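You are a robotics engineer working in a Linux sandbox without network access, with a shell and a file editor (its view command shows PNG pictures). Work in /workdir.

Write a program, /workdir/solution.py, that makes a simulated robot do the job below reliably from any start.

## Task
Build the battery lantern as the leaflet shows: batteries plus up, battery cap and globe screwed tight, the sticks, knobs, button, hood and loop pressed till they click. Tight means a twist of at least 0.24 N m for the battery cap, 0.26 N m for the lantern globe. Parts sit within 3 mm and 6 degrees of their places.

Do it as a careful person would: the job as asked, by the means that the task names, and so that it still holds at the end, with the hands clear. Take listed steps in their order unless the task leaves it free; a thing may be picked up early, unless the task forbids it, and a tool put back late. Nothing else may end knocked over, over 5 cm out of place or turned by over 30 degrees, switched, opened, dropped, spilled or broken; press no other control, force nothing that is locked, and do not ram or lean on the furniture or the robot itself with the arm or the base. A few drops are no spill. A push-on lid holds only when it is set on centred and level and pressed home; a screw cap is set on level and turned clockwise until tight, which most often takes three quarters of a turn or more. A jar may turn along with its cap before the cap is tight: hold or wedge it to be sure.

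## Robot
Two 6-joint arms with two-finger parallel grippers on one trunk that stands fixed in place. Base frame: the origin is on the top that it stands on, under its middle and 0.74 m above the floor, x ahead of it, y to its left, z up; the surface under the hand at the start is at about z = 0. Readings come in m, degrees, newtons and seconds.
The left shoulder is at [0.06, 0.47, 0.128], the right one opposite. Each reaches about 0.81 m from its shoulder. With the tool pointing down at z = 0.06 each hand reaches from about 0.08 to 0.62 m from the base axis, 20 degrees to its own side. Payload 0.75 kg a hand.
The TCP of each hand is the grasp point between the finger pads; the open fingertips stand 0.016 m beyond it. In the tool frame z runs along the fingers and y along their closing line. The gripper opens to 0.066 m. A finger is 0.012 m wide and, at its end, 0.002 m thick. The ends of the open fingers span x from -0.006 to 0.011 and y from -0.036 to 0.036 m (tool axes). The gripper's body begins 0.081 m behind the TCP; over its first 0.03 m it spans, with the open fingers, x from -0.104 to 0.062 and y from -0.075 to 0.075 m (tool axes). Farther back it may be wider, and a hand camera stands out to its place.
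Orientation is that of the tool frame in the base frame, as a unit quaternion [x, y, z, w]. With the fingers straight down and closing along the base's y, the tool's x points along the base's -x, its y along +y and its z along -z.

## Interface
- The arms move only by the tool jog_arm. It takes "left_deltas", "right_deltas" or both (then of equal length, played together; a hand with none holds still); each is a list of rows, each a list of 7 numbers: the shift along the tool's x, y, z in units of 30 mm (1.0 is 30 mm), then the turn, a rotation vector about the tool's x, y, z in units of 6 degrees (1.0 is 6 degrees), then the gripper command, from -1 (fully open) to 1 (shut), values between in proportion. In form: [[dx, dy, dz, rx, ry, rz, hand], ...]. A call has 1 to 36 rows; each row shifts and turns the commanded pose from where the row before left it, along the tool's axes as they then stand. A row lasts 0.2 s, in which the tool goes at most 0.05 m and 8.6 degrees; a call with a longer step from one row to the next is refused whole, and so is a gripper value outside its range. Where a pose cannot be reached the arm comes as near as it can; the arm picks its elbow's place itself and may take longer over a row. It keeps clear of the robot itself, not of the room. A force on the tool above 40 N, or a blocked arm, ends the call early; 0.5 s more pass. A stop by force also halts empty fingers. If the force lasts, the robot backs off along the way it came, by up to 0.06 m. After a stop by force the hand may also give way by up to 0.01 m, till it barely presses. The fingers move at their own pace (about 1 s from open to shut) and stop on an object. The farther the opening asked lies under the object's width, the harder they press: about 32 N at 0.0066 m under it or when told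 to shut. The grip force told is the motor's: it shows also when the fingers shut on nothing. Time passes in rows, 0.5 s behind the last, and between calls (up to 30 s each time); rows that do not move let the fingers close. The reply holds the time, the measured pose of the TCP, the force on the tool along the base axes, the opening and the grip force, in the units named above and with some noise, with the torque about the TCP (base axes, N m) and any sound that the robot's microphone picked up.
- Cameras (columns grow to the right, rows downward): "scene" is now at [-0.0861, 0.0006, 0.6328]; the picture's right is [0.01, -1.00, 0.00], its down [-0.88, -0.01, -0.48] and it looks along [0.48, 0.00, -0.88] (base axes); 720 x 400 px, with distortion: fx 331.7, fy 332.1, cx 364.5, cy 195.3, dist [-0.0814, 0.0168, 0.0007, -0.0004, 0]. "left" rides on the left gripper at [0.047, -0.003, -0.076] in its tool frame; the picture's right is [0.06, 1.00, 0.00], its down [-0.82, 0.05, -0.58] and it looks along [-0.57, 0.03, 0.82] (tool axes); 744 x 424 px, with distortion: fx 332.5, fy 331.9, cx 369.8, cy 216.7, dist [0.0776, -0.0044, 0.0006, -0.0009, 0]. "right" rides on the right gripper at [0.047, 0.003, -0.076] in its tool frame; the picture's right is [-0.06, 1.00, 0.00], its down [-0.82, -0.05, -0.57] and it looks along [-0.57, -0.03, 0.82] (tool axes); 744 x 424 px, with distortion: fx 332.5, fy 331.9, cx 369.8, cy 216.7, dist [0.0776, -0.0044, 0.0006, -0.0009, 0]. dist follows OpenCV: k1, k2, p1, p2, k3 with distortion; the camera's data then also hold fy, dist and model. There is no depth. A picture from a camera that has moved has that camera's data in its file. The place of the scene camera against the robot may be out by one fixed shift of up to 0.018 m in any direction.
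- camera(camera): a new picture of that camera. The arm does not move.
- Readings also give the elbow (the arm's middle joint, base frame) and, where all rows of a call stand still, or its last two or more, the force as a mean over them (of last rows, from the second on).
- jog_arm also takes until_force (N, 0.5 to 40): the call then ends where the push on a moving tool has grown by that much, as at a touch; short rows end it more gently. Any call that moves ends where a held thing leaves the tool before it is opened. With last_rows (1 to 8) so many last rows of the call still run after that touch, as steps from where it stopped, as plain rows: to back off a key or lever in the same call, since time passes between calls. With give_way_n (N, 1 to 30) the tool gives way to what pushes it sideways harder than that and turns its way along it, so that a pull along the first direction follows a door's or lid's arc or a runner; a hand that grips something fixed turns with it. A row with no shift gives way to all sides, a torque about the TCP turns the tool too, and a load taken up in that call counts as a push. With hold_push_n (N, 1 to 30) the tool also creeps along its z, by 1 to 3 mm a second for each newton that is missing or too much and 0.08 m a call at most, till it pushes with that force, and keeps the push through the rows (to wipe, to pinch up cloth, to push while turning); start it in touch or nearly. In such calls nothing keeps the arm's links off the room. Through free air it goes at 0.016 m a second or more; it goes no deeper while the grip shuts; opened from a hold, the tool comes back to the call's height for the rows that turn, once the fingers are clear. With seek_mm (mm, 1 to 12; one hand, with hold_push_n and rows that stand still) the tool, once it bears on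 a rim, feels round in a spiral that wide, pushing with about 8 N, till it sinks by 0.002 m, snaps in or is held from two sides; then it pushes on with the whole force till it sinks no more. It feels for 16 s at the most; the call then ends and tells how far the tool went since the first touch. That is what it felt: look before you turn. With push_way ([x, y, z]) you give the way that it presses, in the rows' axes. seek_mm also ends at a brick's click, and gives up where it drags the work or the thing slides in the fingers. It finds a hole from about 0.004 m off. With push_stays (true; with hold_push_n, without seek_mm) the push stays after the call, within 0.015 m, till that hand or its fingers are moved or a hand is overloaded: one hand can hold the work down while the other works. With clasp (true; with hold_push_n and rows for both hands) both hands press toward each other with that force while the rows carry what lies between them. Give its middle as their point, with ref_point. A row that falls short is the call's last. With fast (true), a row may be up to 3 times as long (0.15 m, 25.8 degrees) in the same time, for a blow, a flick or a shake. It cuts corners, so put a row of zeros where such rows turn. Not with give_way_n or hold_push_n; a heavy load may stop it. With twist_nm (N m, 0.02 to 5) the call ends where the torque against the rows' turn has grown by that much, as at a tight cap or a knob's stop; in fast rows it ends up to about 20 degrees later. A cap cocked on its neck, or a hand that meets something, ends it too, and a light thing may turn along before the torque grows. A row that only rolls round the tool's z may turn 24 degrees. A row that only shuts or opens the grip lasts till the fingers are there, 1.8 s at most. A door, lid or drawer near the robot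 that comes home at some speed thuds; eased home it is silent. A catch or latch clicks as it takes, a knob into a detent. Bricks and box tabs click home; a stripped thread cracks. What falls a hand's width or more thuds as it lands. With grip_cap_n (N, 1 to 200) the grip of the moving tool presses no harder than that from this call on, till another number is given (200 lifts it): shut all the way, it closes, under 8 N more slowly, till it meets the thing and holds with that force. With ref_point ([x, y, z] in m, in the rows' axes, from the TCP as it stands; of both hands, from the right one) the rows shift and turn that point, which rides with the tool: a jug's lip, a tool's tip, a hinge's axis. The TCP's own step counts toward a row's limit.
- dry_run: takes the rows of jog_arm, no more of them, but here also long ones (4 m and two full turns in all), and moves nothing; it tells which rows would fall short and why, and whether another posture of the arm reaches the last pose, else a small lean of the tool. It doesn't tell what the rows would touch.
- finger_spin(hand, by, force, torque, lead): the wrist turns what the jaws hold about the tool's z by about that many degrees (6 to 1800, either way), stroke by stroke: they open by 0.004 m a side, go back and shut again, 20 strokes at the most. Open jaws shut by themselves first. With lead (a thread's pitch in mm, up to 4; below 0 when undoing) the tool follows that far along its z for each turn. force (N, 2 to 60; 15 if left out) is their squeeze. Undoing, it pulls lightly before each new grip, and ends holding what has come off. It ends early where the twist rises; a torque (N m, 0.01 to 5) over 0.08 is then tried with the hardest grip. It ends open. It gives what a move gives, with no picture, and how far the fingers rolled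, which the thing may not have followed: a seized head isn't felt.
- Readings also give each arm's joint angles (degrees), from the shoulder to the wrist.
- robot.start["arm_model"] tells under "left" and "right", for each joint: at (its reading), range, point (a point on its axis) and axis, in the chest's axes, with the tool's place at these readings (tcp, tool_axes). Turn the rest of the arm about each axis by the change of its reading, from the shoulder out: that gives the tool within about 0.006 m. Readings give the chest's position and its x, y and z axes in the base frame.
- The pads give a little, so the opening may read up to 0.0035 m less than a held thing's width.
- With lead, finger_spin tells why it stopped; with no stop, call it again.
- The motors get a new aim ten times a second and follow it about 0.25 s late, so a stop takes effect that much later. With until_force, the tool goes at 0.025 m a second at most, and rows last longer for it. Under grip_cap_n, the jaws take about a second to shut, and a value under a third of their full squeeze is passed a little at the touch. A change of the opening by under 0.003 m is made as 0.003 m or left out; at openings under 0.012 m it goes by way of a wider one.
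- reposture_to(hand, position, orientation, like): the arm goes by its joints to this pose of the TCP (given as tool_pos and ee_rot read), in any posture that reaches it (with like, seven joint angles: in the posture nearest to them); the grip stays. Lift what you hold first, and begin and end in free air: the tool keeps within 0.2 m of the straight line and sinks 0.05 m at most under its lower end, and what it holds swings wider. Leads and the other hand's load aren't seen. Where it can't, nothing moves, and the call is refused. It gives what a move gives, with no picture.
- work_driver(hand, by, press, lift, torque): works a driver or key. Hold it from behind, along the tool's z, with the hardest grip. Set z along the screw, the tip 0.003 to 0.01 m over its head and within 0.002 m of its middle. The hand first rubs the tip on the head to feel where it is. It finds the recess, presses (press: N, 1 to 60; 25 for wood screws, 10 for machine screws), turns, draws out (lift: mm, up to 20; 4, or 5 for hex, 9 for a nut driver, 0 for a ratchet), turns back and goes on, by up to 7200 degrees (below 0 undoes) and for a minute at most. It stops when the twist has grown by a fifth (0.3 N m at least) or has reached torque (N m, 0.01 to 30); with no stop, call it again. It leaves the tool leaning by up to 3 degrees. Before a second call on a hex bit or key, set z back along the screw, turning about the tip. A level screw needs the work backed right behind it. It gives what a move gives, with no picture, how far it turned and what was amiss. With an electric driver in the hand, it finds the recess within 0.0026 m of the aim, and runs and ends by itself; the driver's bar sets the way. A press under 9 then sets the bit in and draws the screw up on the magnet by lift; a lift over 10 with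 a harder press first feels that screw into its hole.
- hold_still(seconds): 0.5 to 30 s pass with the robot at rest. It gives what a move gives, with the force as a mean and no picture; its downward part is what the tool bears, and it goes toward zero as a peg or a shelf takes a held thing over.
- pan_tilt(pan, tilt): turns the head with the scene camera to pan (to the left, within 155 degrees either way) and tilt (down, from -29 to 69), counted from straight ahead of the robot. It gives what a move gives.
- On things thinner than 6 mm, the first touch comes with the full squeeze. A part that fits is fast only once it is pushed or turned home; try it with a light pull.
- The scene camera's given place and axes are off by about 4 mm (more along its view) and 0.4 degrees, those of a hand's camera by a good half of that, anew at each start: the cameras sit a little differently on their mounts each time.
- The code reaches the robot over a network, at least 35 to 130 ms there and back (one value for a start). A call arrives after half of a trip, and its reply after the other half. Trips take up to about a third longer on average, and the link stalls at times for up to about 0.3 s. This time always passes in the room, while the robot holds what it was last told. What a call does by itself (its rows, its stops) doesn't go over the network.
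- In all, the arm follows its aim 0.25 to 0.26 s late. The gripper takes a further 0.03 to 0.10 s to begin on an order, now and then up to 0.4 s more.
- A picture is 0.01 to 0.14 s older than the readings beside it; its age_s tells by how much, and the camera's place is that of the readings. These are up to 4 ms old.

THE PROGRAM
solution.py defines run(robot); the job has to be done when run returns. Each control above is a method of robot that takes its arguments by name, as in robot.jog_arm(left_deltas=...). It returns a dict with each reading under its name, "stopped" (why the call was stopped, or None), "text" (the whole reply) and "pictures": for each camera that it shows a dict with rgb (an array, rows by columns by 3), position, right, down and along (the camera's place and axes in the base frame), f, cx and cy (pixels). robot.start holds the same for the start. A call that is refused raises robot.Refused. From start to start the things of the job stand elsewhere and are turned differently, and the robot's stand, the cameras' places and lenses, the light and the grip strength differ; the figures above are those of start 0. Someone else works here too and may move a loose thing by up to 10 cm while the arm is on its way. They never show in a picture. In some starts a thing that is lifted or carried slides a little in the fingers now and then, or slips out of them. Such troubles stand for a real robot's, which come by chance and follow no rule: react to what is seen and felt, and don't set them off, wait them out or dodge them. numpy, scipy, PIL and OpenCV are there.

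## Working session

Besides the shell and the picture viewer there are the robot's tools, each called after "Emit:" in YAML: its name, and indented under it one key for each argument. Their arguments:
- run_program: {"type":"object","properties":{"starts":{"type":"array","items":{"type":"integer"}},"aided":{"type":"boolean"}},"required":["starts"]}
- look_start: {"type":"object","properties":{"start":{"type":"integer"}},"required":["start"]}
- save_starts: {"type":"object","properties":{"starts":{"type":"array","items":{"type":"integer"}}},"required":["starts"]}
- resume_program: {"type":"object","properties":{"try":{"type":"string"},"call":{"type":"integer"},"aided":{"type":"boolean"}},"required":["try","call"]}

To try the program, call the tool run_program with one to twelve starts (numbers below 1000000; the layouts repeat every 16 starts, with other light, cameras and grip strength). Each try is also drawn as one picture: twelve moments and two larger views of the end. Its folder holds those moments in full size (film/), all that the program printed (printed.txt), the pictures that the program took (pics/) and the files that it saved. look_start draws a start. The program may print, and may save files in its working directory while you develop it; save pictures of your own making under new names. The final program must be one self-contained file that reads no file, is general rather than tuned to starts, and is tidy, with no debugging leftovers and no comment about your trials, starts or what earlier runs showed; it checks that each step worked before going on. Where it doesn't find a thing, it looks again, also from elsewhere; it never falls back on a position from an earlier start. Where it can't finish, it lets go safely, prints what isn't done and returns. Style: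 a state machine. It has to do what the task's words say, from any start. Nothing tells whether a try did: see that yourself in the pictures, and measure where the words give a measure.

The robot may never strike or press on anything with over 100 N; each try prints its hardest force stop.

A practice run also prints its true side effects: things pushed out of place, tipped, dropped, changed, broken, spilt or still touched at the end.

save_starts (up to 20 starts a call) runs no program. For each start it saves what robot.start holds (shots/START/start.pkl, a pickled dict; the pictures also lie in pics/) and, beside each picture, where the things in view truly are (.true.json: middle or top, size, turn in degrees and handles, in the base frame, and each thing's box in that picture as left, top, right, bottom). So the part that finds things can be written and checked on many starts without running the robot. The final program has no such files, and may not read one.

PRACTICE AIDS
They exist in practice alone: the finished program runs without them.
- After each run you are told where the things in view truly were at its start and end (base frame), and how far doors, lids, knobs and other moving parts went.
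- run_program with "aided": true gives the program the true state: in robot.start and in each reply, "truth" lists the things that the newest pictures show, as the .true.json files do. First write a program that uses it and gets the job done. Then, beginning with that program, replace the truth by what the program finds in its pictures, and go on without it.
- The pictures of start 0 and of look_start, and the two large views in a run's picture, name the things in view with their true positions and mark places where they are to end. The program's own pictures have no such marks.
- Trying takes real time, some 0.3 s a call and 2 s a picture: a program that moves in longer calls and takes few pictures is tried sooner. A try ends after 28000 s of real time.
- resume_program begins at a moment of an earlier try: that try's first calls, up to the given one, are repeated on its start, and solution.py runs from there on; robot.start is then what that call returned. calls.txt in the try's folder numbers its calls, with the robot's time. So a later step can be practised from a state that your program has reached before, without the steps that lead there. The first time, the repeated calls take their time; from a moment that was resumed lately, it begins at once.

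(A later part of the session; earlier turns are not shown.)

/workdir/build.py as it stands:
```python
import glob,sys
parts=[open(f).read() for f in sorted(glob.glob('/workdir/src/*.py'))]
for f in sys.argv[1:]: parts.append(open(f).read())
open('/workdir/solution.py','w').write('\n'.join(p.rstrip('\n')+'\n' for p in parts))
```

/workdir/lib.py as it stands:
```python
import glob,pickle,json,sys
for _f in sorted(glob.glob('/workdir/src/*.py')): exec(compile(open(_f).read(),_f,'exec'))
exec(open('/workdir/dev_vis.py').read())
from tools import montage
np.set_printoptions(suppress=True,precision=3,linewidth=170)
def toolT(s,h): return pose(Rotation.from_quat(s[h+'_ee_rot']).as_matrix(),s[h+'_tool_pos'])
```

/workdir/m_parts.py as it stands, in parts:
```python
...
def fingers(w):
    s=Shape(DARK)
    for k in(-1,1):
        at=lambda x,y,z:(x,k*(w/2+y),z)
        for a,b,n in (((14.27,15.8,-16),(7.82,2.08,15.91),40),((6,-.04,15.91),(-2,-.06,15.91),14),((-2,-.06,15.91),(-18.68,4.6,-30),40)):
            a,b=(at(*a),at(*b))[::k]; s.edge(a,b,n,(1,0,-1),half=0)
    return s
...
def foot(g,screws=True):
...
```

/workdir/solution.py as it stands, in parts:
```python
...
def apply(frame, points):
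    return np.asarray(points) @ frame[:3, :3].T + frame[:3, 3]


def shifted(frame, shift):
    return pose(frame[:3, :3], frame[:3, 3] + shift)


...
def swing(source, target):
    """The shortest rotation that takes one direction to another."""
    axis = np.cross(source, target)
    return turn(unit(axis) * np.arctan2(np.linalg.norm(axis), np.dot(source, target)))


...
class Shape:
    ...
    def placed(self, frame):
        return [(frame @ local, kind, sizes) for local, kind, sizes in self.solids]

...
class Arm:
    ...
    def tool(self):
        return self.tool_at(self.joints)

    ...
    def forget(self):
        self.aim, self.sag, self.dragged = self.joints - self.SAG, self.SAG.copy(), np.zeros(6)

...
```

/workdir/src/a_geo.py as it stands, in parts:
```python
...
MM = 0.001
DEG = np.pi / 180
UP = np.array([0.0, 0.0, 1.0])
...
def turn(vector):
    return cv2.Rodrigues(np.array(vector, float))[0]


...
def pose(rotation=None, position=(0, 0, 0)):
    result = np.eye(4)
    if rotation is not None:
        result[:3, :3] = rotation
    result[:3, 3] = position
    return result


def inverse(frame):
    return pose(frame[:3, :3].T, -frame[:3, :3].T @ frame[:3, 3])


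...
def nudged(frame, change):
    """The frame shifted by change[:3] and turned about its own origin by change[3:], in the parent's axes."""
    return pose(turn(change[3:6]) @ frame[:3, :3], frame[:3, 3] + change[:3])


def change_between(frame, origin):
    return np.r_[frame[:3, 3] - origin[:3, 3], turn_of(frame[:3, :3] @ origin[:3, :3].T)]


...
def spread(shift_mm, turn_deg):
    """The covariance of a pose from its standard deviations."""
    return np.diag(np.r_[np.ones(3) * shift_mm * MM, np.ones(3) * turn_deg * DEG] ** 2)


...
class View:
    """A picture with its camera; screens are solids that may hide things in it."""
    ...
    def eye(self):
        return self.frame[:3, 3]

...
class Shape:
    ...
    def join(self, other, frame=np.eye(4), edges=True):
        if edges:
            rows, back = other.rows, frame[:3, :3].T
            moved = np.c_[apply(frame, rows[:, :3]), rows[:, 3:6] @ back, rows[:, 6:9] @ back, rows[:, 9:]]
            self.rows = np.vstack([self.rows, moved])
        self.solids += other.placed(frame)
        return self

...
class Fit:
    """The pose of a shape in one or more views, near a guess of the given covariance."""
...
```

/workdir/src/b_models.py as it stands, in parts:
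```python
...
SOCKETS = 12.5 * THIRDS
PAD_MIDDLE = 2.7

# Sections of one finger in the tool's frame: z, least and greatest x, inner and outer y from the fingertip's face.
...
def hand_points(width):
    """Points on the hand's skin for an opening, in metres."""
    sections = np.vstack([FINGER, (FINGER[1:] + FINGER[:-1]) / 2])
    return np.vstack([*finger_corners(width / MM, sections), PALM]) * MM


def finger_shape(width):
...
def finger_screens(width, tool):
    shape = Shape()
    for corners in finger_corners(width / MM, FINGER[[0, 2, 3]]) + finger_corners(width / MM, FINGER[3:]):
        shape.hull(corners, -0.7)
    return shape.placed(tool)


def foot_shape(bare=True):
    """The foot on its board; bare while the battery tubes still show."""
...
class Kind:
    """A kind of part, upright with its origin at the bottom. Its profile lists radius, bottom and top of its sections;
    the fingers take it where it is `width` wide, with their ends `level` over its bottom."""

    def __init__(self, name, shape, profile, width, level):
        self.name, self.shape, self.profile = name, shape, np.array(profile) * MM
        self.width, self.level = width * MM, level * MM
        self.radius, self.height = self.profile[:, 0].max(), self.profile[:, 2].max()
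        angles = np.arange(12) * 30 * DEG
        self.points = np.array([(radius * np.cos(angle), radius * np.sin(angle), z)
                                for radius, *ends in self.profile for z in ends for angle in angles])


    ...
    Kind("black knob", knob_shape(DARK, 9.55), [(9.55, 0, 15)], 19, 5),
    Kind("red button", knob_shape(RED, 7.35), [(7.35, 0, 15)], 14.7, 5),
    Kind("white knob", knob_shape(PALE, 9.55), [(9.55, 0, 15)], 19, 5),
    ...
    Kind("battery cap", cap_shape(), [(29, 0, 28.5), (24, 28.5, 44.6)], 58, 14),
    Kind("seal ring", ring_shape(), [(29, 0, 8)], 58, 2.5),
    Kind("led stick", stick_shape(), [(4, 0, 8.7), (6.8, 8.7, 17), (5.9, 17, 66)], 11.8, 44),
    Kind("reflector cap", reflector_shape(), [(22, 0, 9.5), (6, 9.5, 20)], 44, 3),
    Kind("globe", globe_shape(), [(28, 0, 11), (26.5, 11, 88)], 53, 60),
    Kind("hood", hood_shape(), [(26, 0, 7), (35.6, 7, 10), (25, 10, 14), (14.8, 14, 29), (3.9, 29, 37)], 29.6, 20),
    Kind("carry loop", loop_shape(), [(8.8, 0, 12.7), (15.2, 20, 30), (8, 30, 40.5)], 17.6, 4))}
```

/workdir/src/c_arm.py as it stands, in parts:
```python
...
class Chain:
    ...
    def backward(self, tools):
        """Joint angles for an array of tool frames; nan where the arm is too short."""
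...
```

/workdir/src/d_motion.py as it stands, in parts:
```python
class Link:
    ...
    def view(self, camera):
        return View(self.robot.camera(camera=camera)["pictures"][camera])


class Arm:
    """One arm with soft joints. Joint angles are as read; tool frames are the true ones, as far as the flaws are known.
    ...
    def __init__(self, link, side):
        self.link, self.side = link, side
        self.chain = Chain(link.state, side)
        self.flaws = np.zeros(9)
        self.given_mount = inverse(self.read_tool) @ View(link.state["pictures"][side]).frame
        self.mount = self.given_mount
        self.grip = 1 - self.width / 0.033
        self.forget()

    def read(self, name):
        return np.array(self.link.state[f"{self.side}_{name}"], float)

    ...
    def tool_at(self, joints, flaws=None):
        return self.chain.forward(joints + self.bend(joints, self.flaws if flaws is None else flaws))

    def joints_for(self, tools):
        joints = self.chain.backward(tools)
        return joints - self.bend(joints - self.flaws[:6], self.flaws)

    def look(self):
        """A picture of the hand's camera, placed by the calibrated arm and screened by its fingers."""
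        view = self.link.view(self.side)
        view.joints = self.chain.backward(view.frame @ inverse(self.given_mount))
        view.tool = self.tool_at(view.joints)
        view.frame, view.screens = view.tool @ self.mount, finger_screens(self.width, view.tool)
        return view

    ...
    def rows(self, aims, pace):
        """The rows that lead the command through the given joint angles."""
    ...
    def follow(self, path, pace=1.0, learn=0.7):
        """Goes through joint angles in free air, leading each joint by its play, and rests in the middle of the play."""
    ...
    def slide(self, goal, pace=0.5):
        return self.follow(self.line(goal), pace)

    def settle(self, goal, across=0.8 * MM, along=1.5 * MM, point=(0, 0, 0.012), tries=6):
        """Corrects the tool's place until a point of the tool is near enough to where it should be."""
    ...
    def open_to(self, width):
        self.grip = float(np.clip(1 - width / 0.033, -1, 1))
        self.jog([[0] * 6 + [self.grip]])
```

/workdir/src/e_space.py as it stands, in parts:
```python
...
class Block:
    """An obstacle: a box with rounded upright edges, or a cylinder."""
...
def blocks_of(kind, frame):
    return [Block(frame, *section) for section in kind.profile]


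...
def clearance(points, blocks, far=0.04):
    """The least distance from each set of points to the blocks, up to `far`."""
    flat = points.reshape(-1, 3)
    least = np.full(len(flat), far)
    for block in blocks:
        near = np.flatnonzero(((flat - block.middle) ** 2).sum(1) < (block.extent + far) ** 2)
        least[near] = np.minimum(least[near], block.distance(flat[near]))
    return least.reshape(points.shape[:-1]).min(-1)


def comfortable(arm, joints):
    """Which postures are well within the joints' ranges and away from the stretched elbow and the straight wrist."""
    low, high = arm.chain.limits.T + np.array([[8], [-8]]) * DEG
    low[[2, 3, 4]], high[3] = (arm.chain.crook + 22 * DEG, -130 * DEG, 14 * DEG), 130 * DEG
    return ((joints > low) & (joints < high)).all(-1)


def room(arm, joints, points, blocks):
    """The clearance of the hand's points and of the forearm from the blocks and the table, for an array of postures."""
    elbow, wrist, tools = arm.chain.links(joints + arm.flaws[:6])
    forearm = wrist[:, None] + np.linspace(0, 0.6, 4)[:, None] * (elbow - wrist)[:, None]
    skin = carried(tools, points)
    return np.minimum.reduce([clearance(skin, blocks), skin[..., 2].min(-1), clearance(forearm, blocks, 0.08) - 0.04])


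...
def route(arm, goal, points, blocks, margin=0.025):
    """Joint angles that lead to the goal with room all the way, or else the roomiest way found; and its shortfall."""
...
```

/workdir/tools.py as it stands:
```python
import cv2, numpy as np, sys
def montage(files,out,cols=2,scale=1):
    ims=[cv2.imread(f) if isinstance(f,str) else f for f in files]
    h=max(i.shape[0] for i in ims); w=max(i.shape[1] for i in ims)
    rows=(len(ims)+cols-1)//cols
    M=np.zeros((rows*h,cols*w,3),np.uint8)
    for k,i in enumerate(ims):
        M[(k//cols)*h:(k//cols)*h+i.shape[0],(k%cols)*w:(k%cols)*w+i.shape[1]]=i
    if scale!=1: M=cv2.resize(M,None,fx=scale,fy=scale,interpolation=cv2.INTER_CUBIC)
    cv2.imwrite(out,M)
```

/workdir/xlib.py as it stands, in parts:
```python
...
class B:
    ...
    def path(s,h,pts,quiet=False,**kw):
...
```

```bash
cd /workdir; python - <<'E'
import re
p='src/d_motion.py'; s=open(p).read()
s=s.replace('''        self.given_mount = inverse(self.read_tool) @ View(link.state["pictures"][side]).frame
        self.mount = self.given_mount
''','''        self.mount = self.told_mount = inverse(self.read_tool) @ View(link.state["pictures"][side]).frame
        self.pictures = 1
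''')
s=s.replace('''        view.joints = self.chain.backward(view.frame @ inverse(self.given_mount))
''','''        self.pictures += 1
        self.told_mount = nudged(self.told_mount, change_between(inverse(self.read_tool) @ view.frame, self.told_mount) / self.pictures)
        view.joints = self.chain.backward(view.frame @ inverse(self.told_mount))
''')
open(p,'w').write(s)
p='src/b_models.py'; s=open(p).read()
s=s.replace("PAD_MIDDLE = 2.7\n","PAD = np.array([2.7, 0, 12]) * MM\nDOWN = np.diag([-1.0, 1, -1])\n")
s=s.replace("with their ends `level` over its bottom","with their pads `level` over its bottom")
for a,b in (("19, 5)","19, 9)"),("14.7, 5)","14.7, 9)"),("14, 39)","14, 46)"),("58, 14)","58, 18)"),("58, 2.5)","58, 6.5)"),("11.8, 44)","11.8, 50)"),("44, 3)","44, 6.5)"),("53, 60)","53, 64)"),("29.6, 20)","29.6, 24.5)"),("17.6, 4)","17.6, 7)")): s=s.replace(a,b)
s=s.replace('''

KINDS =''','''
    def grasp(self, pitch, level=None):
        """The tool's frame in the part's frame, closing along y and pitched away from the part's top."""
        rotation = turn([0, pitch, 0]) @ DOWN
        return pose(rotation, UP * (self.level if level is None else level) - rotation @ PAD)


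KINDS =''')
open(p,'w').write(s)
E
cat > src/f_calibrate.py <<'E'

# ---------------------------------------------------------------- calibration

FOOT = foot_shape()


def spins(count):
    """Frames turned about z in even steps."""
    return np.array([pose(turn(UP * 2 * np.pi * index / count)) for index in range(count)])


def viewing_tools(arm, point, distances, pitches, count=24, aside=28 * DEG):
    """Tool frames from which the hand's camera has a point well in view, beside the fingers."""
    sight = np.array([-np.sin(aside), 0, np.cos(aside)])
    tools = [pose(rotation, -rotation @ (arm.mount[:3, 3] + distance * sight))
             for rotation in (turn([0, pitch * DEG, 0]) @ DOWN for pitch in pitches) for distance in distances]
    return (pose(None, point) @ spins(count)[:, None] @ np.array(tools)).reshape(-1, 4, 4)


FLAW_SIZES = np.r_[[0.03] * 6, [0.015] * 3]
SIGHTING_NOISE = np.r_[[0.35 * MM] * 3, [0.13 * DEG] * 3]


def calibration_postures(arm, foot, blocks, count=7):
    """The postures from which pictures of the foot tell most about the arm's flaws, in a short order."""
    joints = arm.joints_for(viewing_tools(arm, foot[:3, 3] + 0.02 * UP, (0.19, 0.24, 0.29), (-45, -25, 0, 20, 35), 12))
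    joints = joints[comfortable(arm, joints)]
    joints = joints[room(arm, joints, hand_points(0.066), blocks) > 0.039]
    back = np.linalg.inv(arm.tool_at(joints)) @ foot
    slopes = np.array([[change_between(frame, foot) for frame in arm.tool_at(joints, arm.flaws + step * 1e-4) @ back]
                       for step in np.diag(FLAW_SIZES)]).transpose(1, 2, 0) / 1e-4
    slopes = np.concatenate([slopes, np.tile(np.eye(6)[:, [0, 1, 5]] * 0.02, (len(joints), 1, 1))], 2) / SIGHTING_NOISE[:, None]
    gains, known, chosen = slopes.transpose(0, 2, 1) @ slopes, np.eye(12), []
    for _ in range(count):
        chosen.append(np.linalg.slogdet(known + gains)[1].argmax())
        known = known + gains[chosen[-1]]
        gains[chosen[-1]] = 0
    order = [joints[index] for index in chosen]
    order.sort(key=lambda posture: posture[5] - posture[0])
    return order if abs(order[0] - arm.joints)[5] < abs(order[-1] - arm.joints)[5] else order[::-1]


def fit_mount(arm, views):
    """Places the camera on the hand by the outlines of the open fingers."""
    for view in views:
        view.frame, view.screens = np.eye(4), []
    fit = Fit(finger_shape(66), views, inverse(arm.told_mount), spread(3, 0.25), scales=(12, 9, 6, 4, 3, 2, 1, 1))
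    if fit.quality > 0.3:
        arm.mount = inverse(fit.frame)


def fit_flaws(sightings, guess):
    """Sets the arms' flaws from sightings {arm: [(joints, the foot in the camera's frame)]}; returns the foot's frame."""
    def foot_of(values):
        return nudged(guess, np.r_[values[:2], 0, 0, 0, values[2]])

    def misses(values):
        found = [values[:3] / [0.03, 0.03, 0.1], values[3:4] / 0.01]
        for (arm, seen), flaws in zip(sightings.items(), values[4:].reshape(-1, 9)):
            found.append(flaws / FLAW_SIZES)
            if seen:
                joints, frames = (np.array(column) for column in zip(*seen))
                frames[:, :3, 3] *= 1 + values[3]
                found += [change_between(frame, foot_of(values)) / SIGHTING_NOISE for frame in arm.tool_at(joints, flaws) @ arm.mount @ frames]
        return np.concatenate(found)

    result = least_squares(misses, np.r_[np.zeros(4), *(arm.flaws for arm in sightings)], x_scale=0.01, loss="soft_l1", f_scale=2)
    print('cal', result.x[:4], result.fun.std(), abs(result.fun).max())
    for arm, flaws in zip(sightings, result.x[4:].reshape(-1, 9)):
        arm.flaws = flaws
    return foot_of(result.x)
E
cat > exp/base.py <<'E'
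import pickle,base64,time,zlib
np.set_printoptions(suppress=True,precision=2,linewidth=170)
def show(x): return np.round(np.asarray(x)*[1e3,1e3,1e3,57.296,57.296,57.296],2)
class DLink(Link):
    n=0; verbose=False
    def call(self,control,**a):
        r=super().call(control,**a); self.n+=1
        extra=[l for l in r['text'].split('\n') if l and not l.startswith(('t:','left_','right_','chest','head','stops so','left joints','right joints'))]
        if extra: print('   >>',self.n,r['t'],' | '.join(extra)[:400])
        self.state={k:v for k,v in r.items() if k!='pictures'}
        if r.get('truth'): self.truth=r['truth']
        return r
    def view(self,camera):
        r=self.robot.camera(camera=camera); self.n+=1; self.truth=r.get('truth'); self.pic=r['pictures'][camera]
        return View(self.pic)
    def __getstate__(self): return {k:v for k,v in self.__dict__.items() if k not in('robot','pic')}
class X:
    def __init__(s,robot):
        s.L=DLink(robot); s.A={h:Arm(s.L,h) for h in('left','right')}; s.shots=[]
        th=robot.start['truth']; th=th['things'] if isinstance(th,dict) else th
        s.parts=[]
        for t in th:
            n={'lantern globe':'globe','lantern hood':'hood'}.get(t['name'],t['name'])
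            if n=='lantern foot': s.foot=pose(None,[*t['centre'][:2],0])
            if n in KINDS:
                R=turn(UP*t['yaw']*DEG)@turn([t['tilt']*DEG,0,0]); k=KINDS[n]; F=pose(R,np.array(t['centre'])-R[:,2]*k.height/2)
                if t['tilt']==0 and n!='led stick': F[2,3]=0
                if not any(p[0] is k and np.linalg.norm(p[1]-F)<.005 for p in s.parts): s.parts.append([k,F])
        print([p[0].name for p in s.parts])
    def part(s,n,i=0): return [p for p in s.parts if p[0].name==n][i]
    def blocks(s,skip=None):
        f=s.foot; b=[Block(f,0,0,.006,(.075,.065)),Block(f,.011,0,.0195,(.045,.033)),Block(f@pose(None,[.016,0,0]),.029,0,.042),Block(f@pose(None,[.016,0,0]),.025,0,.054),
           Block(np.eye(4),.06,0,.03),Block(np.eye(4),.04,0,.65),Block(f@pose(None,[.07,.25,0]),0,0,.025,(.045,.075)),Block(f@pose(turn([0,.3,0]),[.25,0,0]),0,0,.28,(.03,.28))]
        for h in s.A.values(): b.append(Block(pose(None,h.chain.shoulder*[1,1,0]),.09,0,.17))
        for p in s.parts:
            if p is not skip: b+=blocks_of(*p)
        return b
    def go(s,a,q,skip=None,load=None):
        pts=hand_points(a.width)
        if load is not None: pts=np.vstack([pts,load])
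        t=time.time(); way,short=route(a,q,pts,s.blocks(skip))
        if short>0: print('route short',short)
        a.follow(way)
    def look(s,a,tag=''):
        v=a.look(); s.shots.append(dict(tag=tag,side=a.side,pic=s.L.pic,frame=v.frame,tool=v.tool,width=a.width,truth=s.L.truth,joints=v.joints)); return v
    def park(s,a):
        k=1 if a.side=='left' else -1; s.go(a,a.joints_for(pose(DOWN,[.3,.52*k,.24])))
    def calibrate(s):
        sight={a:[] for a in s.A.values()}; truth=s.foot.copy()
        for a in s.A.values(): s.park(a)
        for a in s.A.values():
            views=[]
            for q in calibration_postures(a,s.foot,s.blocks()):
                s.go(a,q); v=s.look(a,'foot'); n=len(sight[a])
                f=Fit(FOOT,v,s.foot,spread(10,3),search=70 if n<3 else 25,scales=(8,6,5,4,3,2,1.5,1,1)); print(a.side,q/DEG,round(f.quality,2),show(change_between(f.frame,s.foot)))
                if f.quality>.45: sight[a].append((v.joints,inverse(v.frame)@f.frame))
                views.append(v)
                if len(views) in(1,7): fit_mount(a,views)
                s.foot=fit_flaws(sight,s.foot)
            print(a.flaws/DEG,show(change_between(a.mount,a.told_mount)),show(change_between(s.foot,truth)))
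            s.park(a)
    def save(s,name):
        sh=s.shots; s.shots=[]; pickle.dump(s,open(f'ck_{name}_{s.L.n}.pkl','wb')); s.shots=sh; pickle.dump(sh,open('shots.pkl','wb')); print('checkpoint',name,s.L.n,s.L.state['t'])
E
cat > exp/e3.py <<'E'
def run(robot):
    x=X(robot); x.calibrate(); x.save('cal')
    import os; print(os.getcwd(),os.path.exists('/workdir/lib.py'),__name__,os.cpu_count())
    a=x.A['right']; r=robot.dry_run(right_deltas=a.rows([a.joints_for(pose(DOWN,[.13,-.36,.02]))],3)); print(r.keys(),r['text'])
E
python build.py exp/base.py exp/e3.py
```

```text
(no output)
```

Emit:
run_program:
  starts: [0]
  aided: true

```text
start 0: the program crashed; ended at 88 s after 32 calls; force stops 0; side effects: none; picture: runs/009_start0/film.png
truly, at the start (base frame, m): battery middle [0.265, 0.136, 0.025], turned -92.0 degrees; battery middle [0.117, 0.061, 0.025], turned 13.0 degrees; battery middle [0.287, 0.203, 0.025], turned -106.0 degrees; seal ring middle [0.407, -0.18, 0.004], turned -34.0 degrees; reflector cap middle [0.273, -0.155, 0.01], turned -167.0 degrees; battery cap middle [0.121, -0.089, 0.023], turned -106.0 degrees; led stick middle [0.407, 0.268, 0.044], turned -90.0 degrees; led stick middle [0.407, 0.22, 0.044], turned -90.0 degrees; led stick middle [0.407, 0.172, 0.044], turned -90.0 degrees; lantern globe middle [0.189, 0.02, 0.028], turned -8.0 degrees; lantern hood middle [0.329, -0.369, 0.019], turned 7.0 degrees; carry loop middle [0.088, 0.31, 0.006], turned 2.0 degrees; black knob middle [0.153, 0.135, 0.008], turned 168.0 degrees; red button middle [0.344, 0.369, 0.008], turned -72.0 degrees; white knob middle [0.334, 0.102, 0.008], turned 27.0 degrees; lantern foot middle [0.315, -0.03, 0.03],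 turned -90.0 degrees
truly, at the end (base frame, m): battery middle [0.265, 0.136, 0.025], turned -92.0 degrees; battery middle [0.117, 0.061, 0.025], turned 13.0 degrees; battery middle [0.287, 0.203, 0.025], turned -106.0 degrees; seal ring middle [0.407, -0.18, 0.004], turned -34.0 degrees; reflector cap middle [0.273, -0.155, 0.01], turned -167.0 degrees; battery cap middle [0.121, -0.089, 0.023], turned -106.0 degrees; led stick middle [0.407, 0.268, 0.044], turned -90.0 degrees; led stick middle [0.407, 0.22, 0.044], turned -90.0 degrees; led stick middle [0.407, 0.172, 0.044], turned -90.0 degrees; lantern globe middle [0.189, 0.02, 0.028], turned -8.0 degrees; lantern hood middle [0.329, -0.369, 0.019], turned 7.0 degrees; carry loop middle [0.088, 0.31, 0.006], turned 2.0 degrees; black knob middle [0.153, 0.135, 0.008], turned 168.0 degrees; red button middle [0.344, 0.369, 0.008], turned -72.0 degrees; white knob middle [0.334, 0.102, 0.008], turned 27.0 degrees; led driver middle [0.265, -0.725, 0.009], turned -78.0 degrees
2  0.55 -0.09]
cal [ 0.  0.  0. -0.] 0.9251772259860842 4.182102133008086
left [-49.42  49.94  38.55 -34.64  97.29 -82.17] 0.94 [ 1.06 -0.64  1.19 -0.2  -0.03  0.31]
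cal [ 0. -0.  0. -0.] 0.9720406067404289 4.520413993265484
left [ -54.54   15.14   78.55  -22.91   58.73 -137.36] 0.9 [-0.15  0.29 -0.94 -0.13  0.13  0.11]
cal [ 0.  0. -0. -0.] 0.9825059110875602 4.622151156257809
[ 0.11 -0.    0.49  0.72  0.   -0.31 -0.15 -0.81 -0.77] [-0.8   1.11 -0.52 -0.25 -0.   -0.36] [1.92 2.72 0.   0.   0.   0.07]
right [  70.66    7.28   89.62  -26.16   57.96 -130.27] 0.9 [ 1.94  0.49  8.82  0.66 -1.18 -1.28]
cal [-0.01 -0.   -0.01 -0.  ] 0.949065100692424 4.617127410229523
right [ 75.54  40.76  36.61 -35.82 109.21 -84.61] 0.91 [ 3.14  1.18  3.19  0.1  -1.32 -0.48]
cal [ 0.01  0.    0.01 -0.  ] 0.9462063838004624 4.598332208102917
right [  38.49   44.49   46.36   23.4    98.13 -110.  ] 0.76 [-1.56 -0.28 -1.01 -0.21  0.01  0.1 ]
cal [ 0.  0.  0. -0.] 0.9394447725263351 4.64614946539059
right [  23.18    0.32  132.22   62.89   46.91 -111.95] 0.64 [ 0.3   1.3   0.07 -0.51  0.28 -0.07]
cal [ 0.  0.  0. -0.] 1.043251826663025 4.647784581865673
right [ 81.26  -3.25 113.75 -23.55  55.59  62.32] 0.78 [ 1.06  0.3   0.1  -0.12  0.3   0.  ]
cal [ 0.  0.  0. -0.] 1.0578350912479133 4.68011465565329
right [ 44.06  39.06  39.69  35.52 108.32  83.42] 0.97 [ 0.33 -0.85 -1.74 -0.05  0.09  0.16]
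cal [ 0. -0.  0. -0.] 1.0722577242010456 4.651648495225291
right [ 49.55   6.75  90.33  26.12  57.72 130.39] 0.91 [-0.89 -0.57 -1.42 -0.04  0.18  0.23]
cal [ 0. -0.  0. -0.] 1.089900905373025 4.619306184939468
[-0.78  0.67 -0.44  2.21 -0.04 -3.01 -0.4  -0.14 -0.71] [-1.76  1.53  5.43 -0.01  0.02  0.09] [2.18 2.12 0.   0.   0.   0.15]
Traceback (most recent call last):
  File "solution.py", line 925, in run
    x=X(robot); x.calibrate(); x.save('cal')
                               ~~~~~~^^^^^^^
  File "solution.py", line 922, in save
    sh=s.shots; s.shots=[]; pickle.dump(s,open(f'ck_{name}_{s.L.n}.pkl','wb')); s.shots=sh; pickle.dump(sh,open('shots.pkl','wb')); print('checkpoint',name,s.L.n,s.L.state['t'])
                            ~~~~~~~~~~~^^^^^^^^^^^^^^^^^^^^^^^^^^^^^^^^^^^^^^^
_pickle.PicklingError: Can't pickle <class '<run_path>.X'>: import of module '<run_path>' failed
```

```bash
cd /workdir; python - <<'E'
p='src/e_space.py'; s=open(p).read()
s=s.replace('''    """The least distance from each set of points to the blocks, up to `far`."""''','''    """The distance from each point to the nearest block, up to `far`."""''')
s=s.replace("return least.reshape(points.shape[:-1]).min(-1)","return least.reshape(points.shape[:-1])")
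s=s.replace('''def room(arm, joints, points, blocks):
    """The clearance of the hand's points and of the forearm from the blocks and the table, for an array of postures."""''','''def gaps(arm, joints, points, blocks):
    """The clearance of each of the hand's points, and of the forearm, from blocks and table, for an array of postures."""''')
s=s.replace('''    return np.minimum.reduce([clearance(skin, blocks), skin[..., 2].min(-1), clearance(forearm, blocks, 0.08) - 0.04])
''','''    return np.c_[np.minimum(clearance(skin, blocks), skin[..., 2]), clearance(forearm, blocks, 0.08) - 0.04]


def room(arm, joints, points, blocks):
    return gaps(arm, joints, points, blocks).min(1)


def strain(arm, joints, points, blocks):
    """How awkward each posture is, by its reach, its twist and its nearness to obstacles; infinite where it is impossible."""
    costs = np.full(len(joints), np.inf)
    able = np.flatnonzero(comfortable(arm, joints))
    if len(able):
        joints = joints[able]
        wanted = np.r_[np.interp(-points[:, 2], [-0.01, 0.07], [0.008, 0.025]), [0.03] * 4]
        share = gaps(arm, joints, points, blocks) / wanted
        costs[able] = (4 * np.sort(np.maximum(1 - share, 0) ** 2)[:, -12:].mean(1) + 4 * np.maximum(1 - share.min(1), 0) ** 2
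                       + 0.1 * joints[:, 5] ** 2 + (np.maximum(60 * DEG - joints[:, 2], 0) / (25 * DEG)) ** 2)
        costs[able[share.min(1) < 0.12]] = np.inf
    return costs
''')
open(p,'w').write(s)
p='exp/base.py'; s=open(p).read()
s+='''    def best(s,a,kind,frame,pitch,opening,skip=None,level=None,extra=()):
        tools=frame@spins(36)@kind.grasp(pitch*DEG,level); q=a.joints_for(tools); c=strain(a,q,hand_points(opening),s.blocks(skip)+list(extra)); i=c.argmin()
        print('best',kind.name,q[i]/DEG,round(c[i],2)); assert np.isfinite(c[i]); return tools[i]
    def pick(s,a,p,pitch=0,level=None,gap=.014,cap=None):
        kind,F=p; T=s.best(a,kind,F,pitch,min(.066,kind.width+gap),p,level)
        a.grip=-1.; above=shifted(T,UP*(kind.height-T[2,3]+.05)+T[:3,0]*.015); s.go(a,a.joints_for(above)); v=s.look(a,'find '+kind.name)
        f=Fit(kind.shape,v,F,spread([8,8,1.2],[.3,.3,20]),search=25); print('found',round(f.quality,2),show(change_between(f.frame,F))); 
        T=shifted(T,(f.frame[:3,3]-F[:3,3])*[1,1,.5]); p[1]=shifted(F,(f.frame[:3,3]-F[:3,3])*[1,1,.5])
        a.grip=float(max(-1,1-(kind.width+gap)/.033)); H=shifted(T,UP*(kind.height-T[2,3]+.024)); a.slide(H); a.settle(H,1.5*MM,3*MM,tries=3); a.slide(T); print('settled',a.settle(T,1*MM,1*MM),show(change_between(a.tool,T)))
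        a.grip=1.; a.jog([[0]*6+[1.]],**({} if cap is None else dict(grip_cap_n=cap))); print('width',a.width,a.read('finger_force'))
        s.held=inverse(a.tool)@p[1]; s.held[1,3]=0; a.slide(shifted(T,UP*.05)); print('width',a.width); s.parts=[o for o in s.parts if o is not p]; s.kind=kind
        s.see_held(a)
    def see_held(s,a,v=None):
        v=v or s.look(a,'held '+s.kind.name); R=np.kron(np.eye(2),v.tool[:3,:3])
        f=Fit(s.kind.shape,v,v.tool@s.held,R@spread([2,.3,1],[.5,3,20])@R.T); new=inverse(v.tool)@f.frame; print('held',round(f.quality,2),f.count,show(change_between(new,s.held)),new[:3,3]*1e3); s.held=new
    def aim(s,a,target,pitch=0,up=.03,level=None):
        T=s.best(a,s.kind,target,pitch,s.kind.width+.006,level=level); load=apply(s.held,s.kind.points); H=shifted(T,UP*up); s.go(a,a.joints_for(H),load=load); a.settle(H,2*MM,2*MM,tries=2)
        v=s.look(a,'aim '+s.kind.name); s.see_held(a,v); v.screens+=s.kind.shape.placed(v.tool@s.held)
        f=Fit(FOOT,v,s.foot,spread(1.5,.4)); print('foot',round(f.quality,2),f.count,show(change_between(f.frame,s.foot))); target=f.frame@inverse(s.foot)@target
        P=T@s.held; P=pose(swing(P[:3,2],target[:3,2])@P[:3,:3],target[:3,3]); return P@inverse(s.held)
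    def tell(s,a,T,tag=''): print(tag,'miss',show(change_between(a.tool@s.held,T@s.held)),'F',a.read('force'),'w',a.width,'t',s.L.state['t'])
import sys,types
sol=types.ModuleType('sol'); sys.modules['sol']=sol
for _k,_v in list(globals().items()):
    if isinstance(_v,type) and _v.__module__==__name__: _v.__module__='sol'; setattr(sol,_k,_v)
def load(robot,path):
    x=pickle.load(open(path,'rb')); x.L.robot=robot
    for p in x.parts: p[0]=KINDS[p[0].name]
    return x
'''
open(p,'w').write(s)
E
cat > exp/e3.py <<'E'
def run(robot):
    import os; print(os.getcwd(),os.path.exists('/workdir/lib.py'),__name__,os.cpu_count())
    x=X(robot); x.calibrate(); x.save('cal')
    a=x.A['right']; r=robot.dry_run(right_deltas=a.rows([a.joints_for(pose(DOWN,[.13,-.36,.02]))],3)); print(r.keys(),r['text'])
    a=x.A['left']; x.pick(a,x.part('black knob')); 
    T=x.aim(a,x.foot@pose(None,np.r_[PINS['black knob'],20]*MM)); H=shifted(T,UP*.013); a.slide(H); print(a.settle(H,point=x.held[:3,3])); x.tell(a,T); x.look(a,'hover'); x.save('knob')
    a.jog([[0]*6+[1.]]*8,hold_push_n=5); x.tell(a,T,'5N'); x.look(a,'5N')
    a.jog([[0]*6+[1.]]*8,hold_push_n=20,seek_mm=4); x.tell(a,T,'20N'); x.look(a,'20N')
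    a.forget(); a.open_to(.027); a.slide(shifted(a.tool,UP*.05)); a.open_to(.066); x.look(a,'after'); x.save('end')
E
python build.py exp/base.py exp/e3.py; wc -l solution.py
```

```text
979 solution.py
```

Emit:
run_program:
  starts: [0]
  aided: true

```text
start 0: the program ran to its end; ended at 131 s after 55 calls; force stops 0; side effects: none; picture: runs/010_start0/film.png
truly, at the start (base frame, m): battery middle [0.265, 0.136, 0.025], turned -92.0 degrees; battery middle [0.117, 0.061, 0.025], turned 13.0 degrees; battery middle [0.287, 0.203, 0.025], turned -106.0 degrees; seal ring middle [0.407, -0.18, 0.004], turned -34.0 degrees; reflector cap middle [0.273, -0.155, 0.01], turned -167.0 degrees; battery cap middle [0.121, -0.089, 0.023], turned -106.0 degrees; led stick middle [0.407, 0.268, 0.044], turned -90.0 degrees; led stick middle [0.407, 0.22, 0.044], turned -90.0 degrees; led stick middle [0.407, 0.172, 0.044], turned -90.0 degrees; lantern globe middle [0.189, 0.02, 0.028], turned -8.0 degrees; lantern hood middle [0.329, -0.369, 0.019], turned 7.0 degrees; carry loop middle [0.088, 0.31, 0.006], turned 2.0 degrees; black knob middle [0.153, 0.135, 0.008], turned 168.0 degrees; red button middle [0.344, 0.369, 0.008], turned -72.0 degrees; white knob middle [0.334, 0.102, 0.008], turned 27.0 degrees; lantern foot middle [0.315, -0.03, 0.03], turned -90.0 degrees
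truly, at the end (base frame, m): battery middle [0.265, 0.136, 0.025], turned -92.0 degrees; battery middle [0.117, 0.061, 0.025], turned 13.0 degrees; battery middle [0.287, 0.203, 0.025], turned -106.0 degrees; seal ring middle [0.407, -0.18, 0.004], turned -34.0 degrees; reflector cap middle [0.273, -0.155, 0.01], turned -167.0 degrees; battery cap middle [0.121, -0.089, 0.023], turned -106.0 degrees; led stick middle [0.407, 0.268, 0.044], turned -90.0 degrees; led stick middle [0.407, 0.22, 0.044], turned -90.0 degrees; led stick middle [0.407, 0.172, 0.044], turned -90.0 degrees; lantern globe middle [0.189, 0.02, 0.028], turned -8.0 degrees; lantern hood middle [0.329, -0.369, 0.019], turned 7.0 degrees; carry loop middle [0.088, 0.31, 0.006], turned 2.0 degrees; black knob middle [0.109, 0.221, 0.008], turned 178.0 degrees; red button middle [0.344, 0.369, 0.008], turned -72.0 degrees; white knob middle [0.334, 0.102, 0.008], turned 27.0 degrees; lantern foot middle [0.315, -0.031, 0.03], turned -90.0 degrees
0. -0. -0.] 0.9375828247980095 3.4555794694928883
[ 0.05  0.16  0.4   0.73  0.02 -0.29 -0.31 -0.8  -1.18] [-0.81  1.2  -0.47 -0.26 -0.01 -0.37] [ 1.48  2.15  0.    0.    0.   -0.01]
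right [  70.69    7.15   89.79  -26.18   57.94 -130.21] 0.9 [ 2.22  1.38  8.86  0.69 -1.12 -1.17]
cal [-0.01 -0.   -0.01 -0.  ] 0.9055452251385085 3.4573335034828547
right [ 75.57  40.48  37.12 -35.77 109.04 -84.45] 0.91 [ 3.17  1.05  3.21  0.09 -1.33 -0.6 ]
cal [ 0.01  0.    0.01 -0.  ] 0.9124673561322331 3.4278023355931984
right [  38.47   44.27   46.78   23.39   97.96 -110.09] 0.74 [-1.3  -0.64 -1.24 -0.23 -0.04  0.13]
cal [-0. -0.  0. -0.] 0.9123945205781387 3.432527076807405
right [  23.11    0.22  132.35   62.88   46.94 -112.01] 0.64 [-0.1   1.61  0.19 -0.31  0.07 -0.27]
cal [ 0.  0. -0. -0.] 0.983347803856469 3.5942519031717524
right [ 81.32  -3.37 113.88 -23.57  55.6   62.39] 0.77 [ 1.15 -0.1  -0.27 -0.22  0.26  0.03]
cal [ 0.  0.  0. -0.] 1.0025034532929384 3.611146305003149
right [ 44.05  38.78  40.18  35.48 108.15  83.28] 0.97 [ 0.08 -1.29 -0.91 -0.06  0.07  0.23]
cal [ 0. -0.  0. -0.] 1.0307617520355674 3.5322226524805935
right [ 49.54   6.61  90.51  26.13  57.68 130.37] 0.91 [ 0.17 -0.11 -1.55  0.06  0.08  0.14]
cal [ 0. -0.  0. -0.] 1.0387422976439655 3.5816120433088785
[-0.79  0.59 -0.45  2.19 -0.1  -2.99 -0.33  0.18 -0.72] [-1.77  1.59  5.43 -0.   -0.01  0.09] [2.27 2.   0.   0.   0.   0.12]
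checkpoint cal 32 89.4
dict_keys(['stopped', 'text', 'right hand would fall short', 'truth', 'pictures']) right hand would fall short: row 3 (row 3: the arm would meet the robot's body; short by 0.062 m and 0.0 degrees; no clear posture reaches the last pose from here)
best black knob [-74.59  11.25 117.7   -0.73  50.78  -2.15] 2.16
found 0.17 [ 0.98 -5.29  0.47  0.    0.   -0.  ]
settled True [ 0.72 -0.19 -0.6   0.13 -0.27 -0.03]
width 0.0 24.8
width 0.0
held 0.16 27 [ 1.1   0.05  0.1  -0.    0.14  0.06] [ 4.84  0.05 20.87]
best black knob [-65.3   38.26  68.2   -0.73  73.39  -4.97] 3.43
held 0.3 23 [-1.11 -0.02 -0.05  0.01 -0.32 -0.08] [ 3.72  0.03 20.82]
foot 0.6 10 [ 0.23 -0.18  0.18 -0.01 -0.01 -0.02]
True
 miss [ 0.11  0.4  14.06 -0.01 -0.08 -0.01] F [-1.4  2.1  0.8] w 0.0 t 106.8
checkpoint knob 46 106.8
5N miss [ 1.77 -3.55  4.78 -1.23 -0.56 -0.14] F [-1.3  1.9 11.9] w 0.0 t 109.0
   >> 49 125.8 the left tool went since the first touch: [-0.0037, -0.0002, -0.0001]
20N miss [-2.15 -3.76  4.6  -0.79 -0.28 -1.47] F [-2.8  2.8  9. ] w 0.0 t 125.8
checkpoint end 54 131.0
```

```bash
cd /workdir; head -3 runs/010_start0/printed.txt; grep -n "start0\|/tmp\|True\|False" runs/010_start0/printed.txt | head -3; cat > v.py <<'E'
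from lib import *
def shots(run): return pickle.load(open(glob.glob(f'runs/{run}*/shots.pkl')[0],'rb'))
def view_of(s):
    v=View(s['pic']); v.frame=s['frame']; v.screens=finger_screens(s['width'],s['tool']); return v
def img(s,box=None,sc=1,g=.7):
    im=(255*(s['pic']['rgb'][::-1,::-1,::-1]/255.)**g).astype(np.uint8)
    if box: im=im[box[1]:box[3],box[0]:box[2]]
    return cv2.resize(im,None,fx=sc,fy=sc,interpolation=cv2.INTER_AREA if sc<1 else cv2.INTER_CUBIC)
if __name__=='__main__':
    S=shots(sys.argv[1]); print([(i,s['tag']) for i,s in enumerate(S)])
    idx=eval(sys.argv[2]); kw=eval('dict(%s)'%(sys.argv[3] if len(sys.argv)>3 else '')); cols=kw.pop('cols',2)
    montage([img(S[i],**kw) for i in idx],'tmp/a.png',cols)
E
python v.py 010 "[14,16,17,19]" "sc=.7"
```

```text
/workdir/runs/010_start0 True <run_path> 2
['battery', 'battery', 'battery', 'seal ring', 'reflector cap', 'battery cap', 'led stick', 'led stick', 'led stick', 'globe', 'hood', 'carry loop', 'black knob', 'red button', 'white knob']
left [-77.73  33.95  48.56  34.09  89.2  104.32] 0.89 [-2.63  2.82 -2.27  0.18  0.75 -0.62]
1:/workdir/runs/010_start0 True <run_path> 2
37:settled True [ 0.72 -0.19 -0.6   0.13 -0.27 -0.03]
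44:True
[(0, 'foot'), (1, 'foot'), (2, 'foot'), (3, 'foot'), (4, 'foot'), (5, 'foot'), (6, 'foot'), (7, 'foot'), (8, 'foot'), (9, 'foot'), (10, 'foot'), (11, 'foot'), (12, 'foot'), (13, 'foot'), (14, 'find black knob'), (15, 'held black knob'), (16, 'aim black knob'), (17, 'hover'), (18, '5N'), (19, '20N'), (20, 'after')]
```

View /workdir/tmp/a.png

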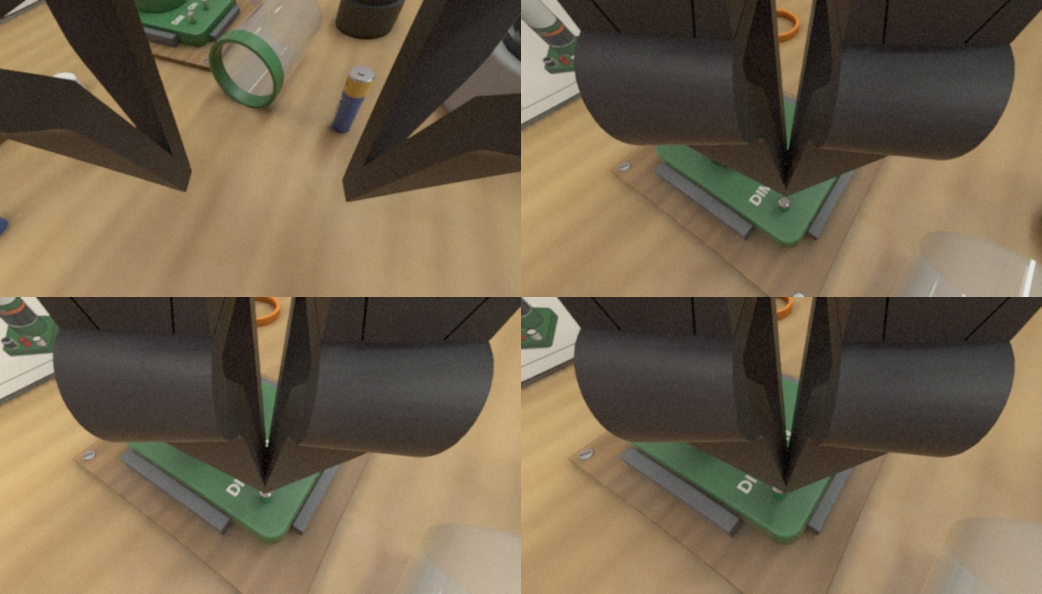

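```bash
cd /workdir; python - <<'E'
p='exp/base.py'; s=open(p).read()
s=s.replace('''show(change_between(f.frame,F))); 
''','''show(change_between(f.frame,F)))
        if f.quality<.3 and kind.name!='globe':
            s.L.view('scene'); th=s.L.truth; th=th['things'] if isinstance(th,dict) else th
            t=min([t for t in th if kind.name in t['name']],key=lambda t:np.linalg.norm(t['centre']-F[:3,3])); d=(t['centre']-apply(F,[0,0,kind.height/2]))*[1,1,0]
            if np.linalg.norm(d)>.01: p[1]=shifted(F,d); return s.pick(a,p,pitch,level,gap,cap)
''')
open(p,'w').write(s)
p='src/f_calibrate.py'; s=open(p).read()
s=s.replace("    print('cal', result.x[:4], result.fun.std(), abs(result.fun).max())\n","")
open(p,'w').write(s)
E
cat > exp/e3.py <<'E'
def run(robot):
    x=load(robot,'/workdir/runs/010_start0/ck_cal_32.pkl')
    a=x.A['left']
    for n in('black knob','red button','white knob'):
        x.pick(a,x.part(n)); 
        T=x.aim(a,x.foot@pose(None,np.r_[PINS[n],20]*MM)); H=shifted(T,UP*.013); a.slide(H); print(a.settle(H,point=x.held[:3,3])); x.tell(a,T); x.look(a,'hover'); x.save('knob')
        if n=='black knob':
            a.jog([[0]*6+[1.]]*8,hold_push_n=5); x.tell(a,T,'5N'); x.look(a,'5N')
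            a.jog([[0]*6+[1.]]*8,hold_push_n=20,seek_mm=4); x.tell(a,T,'20N'); x.look(a,'20N')
        else:
            for z in(.007,.003,0,-.003,-.006,-.009):
                k=a.follow([a.joints_for(shifted(T,UP*z))],learn=0); x.tell(a,T,z)
                if k or 'click' in x.L.state['text']: break
        a.forget(); a.open_to(x.kind.width+.008); a.slide(shifted(a.tool,UP*.05)); a.open_to(.066); x.look(a,'after'); x.save('end')
E
python build.py exp/base.py exp/e3.py
```

```text
(no output)
```

Emit:
resume_program:
  try: "runs/010_start0"
  call: 32
  aided: true

```text
start 0: the program ran to its end; ended at 203 s after 81 calls; force stops 0; side effects: none; picture: runs/011_start0/film.png
truly, at the start (base frame, m): battery middle [0.265, 0.136, 0.025], turned -92.0 degrees; battery middle [0.117, 0.061, 0.025], turned 13.0 degrees; battery middle [0.287, 0.203, 0.025], turned -106.0 degrees; seal ring middle [0.407, -0.18, 0.004], turned -34.0 degrees; reflector cap middle [0.273, -0.155, 0.01], turned -167.0 degrees; battery cap middle [0.121, -0.089, 0.023], turned -106.0 degrees; led stick middle [0.407, 0.268, 0.044], turned -90.0 degrees; led stick middle [0.407, 0.22, 0.044], turned -90.0 degrees; led stick middle [0.407, 0.172, 0.044], turned -90.0 degrees; lantern globe middle [0.189, 0.02, 0.028], turned -8.0 degrees; lantern hood middle [0.329, -0.369, 0.019], turned 7.0 degrees; carry loop middle [0.088, 0.31, 0.006], turned 2.0 degrees; black knob middle [0.153, 0.135, 0.008], turned 168.0 degrees; red button middle [0.344, 0.369, 0.008], turned -72.0 degrees; white knob middle [0.334, 0.102, 0.008], turned 27.0 degrees; lantern foot middle [0.315, -0.03, 0.03], turned -90.0 degrees
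truly, at the end (base frame, m): battery middle [0.265, 0.136, 0.025], turned -92.0 degrees; battery middle [0.117, 0.061, 0.025], turned 13.0 degrees; battery middle [0.287, 0.203, 0.025], turned -106.0 degrees; seal ring middle [0.407, -0.18, 0.004], turned -34.0 degrees; reflector cap middle [0.273, -0.155, 0.01], turned -167.0 degrees; battery cap middle [0.121, -0.089, 0.023], turned -106.0 degrees; led stick middle [0.407, 0.268, 0.044], turned -90.0 degrees; led stick middle [0.407, 0.22, 0.044], turned -90.0 degrees; led stick middle [0.407, 0.172, 0.044], turned -90.0 degrees; lantern globe middle [0.189, 0.02, 0.028], turned -8.0 degrees; lantern hood middle [0.329, -0.369, 0.019], turned 7.0 degrees; carry loop middle [0.088, 0.31, 0.006], turned 2.0 degrees; black knob middle [0.275, -0.003, 0.029], turned -164.0 degrees; red button middle [0.275, -0.031, 0.028], turned -70.0 degrees; white knob middle [0.275, -0.059, 0.029], turned 19.0 degrees; lantern foot middle [0.315, -0.03, 0.03], turned -89.0 degrees
truly, parts that move: brown kit box left side turns from 90 (shut) to 0 (open) degrees: -0 at the start, -0 to -0 on the way, -0 at the end
50 110.0
5N miss [ 1.24 -1.85  1.07 -0.63 -0.33 -0.11] F [-1.   2.   4.9] w 0.0178 t 112.2
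   >> 53 129.1 the left tool went since the first touch: [-0.002, 0.0021, -0.0003]
20N miss [-0.53 -0.23  0.61 -1.46 -1.32  0.78] F [ 0.4  2.1 10.2] w 0.0175 t 129.1
checkpoint end 58 134.8
best red button [-19.75   4.14 127.9   -0.73  47.66   2.7 ] 1.86
found 0.89 [ 0.01  2.33  0.04 -0.01  0.01 -0.  ]
settled True [ 0.69  0.19  0.5   0.23 -0.05 -0.19]
width 0.0139 31.7
width 0.0139
held 0.88 50 [ 0.25 -0.11 -0.24 -0.05 -0.66 -1.02] [ 3.3  -0.11 21.36]
best red button [-66.36  44.05  57.62  -0.73  78.21 -46.04] 3.91
held 0.92 49 [ 0.19 -0.02 -0.34 -0.06 -0.98 -2.75] [ 3.49 -0.12 21.02]
foot 0.66 176 [ 0.08  0.56  0.11 -0.09 -0.17  0.22]
True
 miss [ 0.19  0.24 14.3  -0.26 -0.11 -0.17] F [-0.9  2.5 -0.3] w 0.0139 t 156.7
checkpoint knob 74 156.7
0.007 miss [-0.56  0.34  5.94  0.27  0.26 -0.07] F [-0.2  0.8 -0.7] w 0.0139 t 157.9
0.003 miss [ 0.02 -0.    3.93  0.12  0.06 -0.19] F [-1.   1.8 -0.2] w 0.0139 t 159.1
0 miss [ 0.6  -0.86  2.82 -0.04 -0.15 -0.19] F [-1.3  1.7 -1.1] w 0.0139 t 160.2
   >> 78 161.4 heard: snap
-0.003 miss [ 0.67 -1.7   1.6  -0.38 -0.09 -0.08] F [-1.   2.2  1.1] w 0.0139 t 161.4
-0.006 miss [ 0.61 -1.81  1.6  -0.4  -0.2  -0.08] F [-0.6  1.1  8.3] w 0.0139 t 162.6
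-0.009 miss [ 0.61 -1.91  1.6  -0.4  -0.2  -0.08] F [-3.1  4.8  8.9] w 0.0139 t 163.8
checkpoint end 84 168.4
best white knob [-53.46  28.72  89.23  -0.73  61.86  -0.01] 3.22
found 0.89 [ 1.88  1.62 -0.12 -0.01 -0.04 -0.  ]
settled True [ 0.05 -0.31  0.18 -0.03  0.01  0.13]
width 0.0178 32.1
width 0.0178
held 0.64 48 [ 0.14  0.05 -0.81 -0.01 -0.69 -0.13] [ 3.4   0.05 20.36]
best white knob [-67.66  51.98  42.69  -0.73  85.22  -7.33] 4.72
held 0.77 49 [ 0.06 -0.04 -0.22 -0.01 -1.28 -0.42] [ 3.46  0.01 20.14]
foot 0.71 123 [ 0.75 -0.49  0.04  0.18 -0.01  0.05]
True
 miss [-0.5   0.33 13.57  0.08  0.1   0.09] F [-0.3  1.3  0.6] w 0.0178 t 190.7
checkpoint knob 103 190.7
0.007 miss [-0.08 -0.32 10.86 -0.07  0.06  0.08] F [-1.1  4.2  0.3] w 0.0178 t 191.9
0.003 miss [ 0.17 -1.2   8.75 -0.29 -0.09  0.08] F [-2.   5.6 -0.5] w 0.0178 t 193.1
0 miss [ 0.25 -1.04  5.86 -0.13 -0.04  0.07] F [-1.   4.7 -0.1] w 0.0178 t 194.3
-0.003 miss [-0.07 -0.77  2.75 -0.23  0.01  0.06] F [0.2 0.6 6.9] w 0.0178 t 195.4
-0.006 miss [-0.01 -0.81  2.62 -0.6  -0.17  0.15] F [0.7 0.4 7.3] w 0.0178 t 196.6
-0.009 miss [-0.04 -0.79  2.52 -0.54 -0.07  0.15] F [-0.9  3.   8. ] w 0.0178 t 197.8
checkpoint end 113 202.6
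```

```bash
cd /workdir; head -18 runs/011_start0/printed.txt; python v.py 011 "[1,2,3,6,13,18]" "box=(250,130,500,380),sc=1.3,cols=3"
```

```text
best black knob [-74.59  11.25 117.7   -0.73  50.78  -2.15] 2.16
found 0.2 [ 0.56 -2.14  0.21 -0.    0.02 -0.  ]
best black knob [-79.02  -3.49 137.67  -0.73  45.48   3.42] 1.62
found 0.92 [ 1.19  0.31 -0.78 -0.02 -0.03  0.01]
settled True [-0.05 -0.65  0.55 -0.09  0.01  0.05]
width 0.0178 32.2
width 0.0178
held 0.86 48 [-0.44  0.04  0.36 -0.01 -1.1  -0.38] [ 2.38  0.04 22.02]
best black knob [-65.3   38.26  68.2   -0.73  73.39  -4.97] 3.43
held 0.88 47 [ 0.08 -0.01 -0.05 -0.   -0.52 -0.36] [ 2.46  0.03 21.96]
foot 0.76 61 [ 0.12 -0.42 -0.01 -0.09  0.02 -0.01]
True
 miss [ 0.76  0.07 12.13  0.22 -0.02 -0.09] F [ 0.9 -1.  -0.5] w 0.0178 t 110.0
checkpoint knob 50 110.0
5N miss [ 1.24 -1.85  1.07 -0.63 -0.33 -0.11] F [-1.   2.   4.9] w 0.0178 t 112.2
   >> 53 129.1 the left tool went since the first touch: [-0.002, 0.0021, -0.0003]
20N miss [-0.53 -0.23  0.61 -1.46 -1.32  0.78] F [ 0.4  2.1 10.2] w 0.0175 t 129.1
checkpoint end 58 134.8
[(0, 'find black knob'), (1, 'find black knob'), (2, 'held black knob'), (3, 'aim black knob'), (4, 'hover'), (5, '5N'), (6, '20N'), (7, 'after'), (8, 'find red button'), (9, 'held red button'), (10, 'aim red button'), (11, 'hover'), (12, 'after'), (13, 'find white knob'), (14, 'held white knob'), (15, 'aim white knob'), (16, 'hover'), (17, 'after')]Traceback (most recent call last):
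  File "/workdir/v.py", line 12, in <module>
    montage([img(S[i],**kw) for i in idx],'tmp/a.png',cols)
                 ~^^^
IndexError: list index out of range
```

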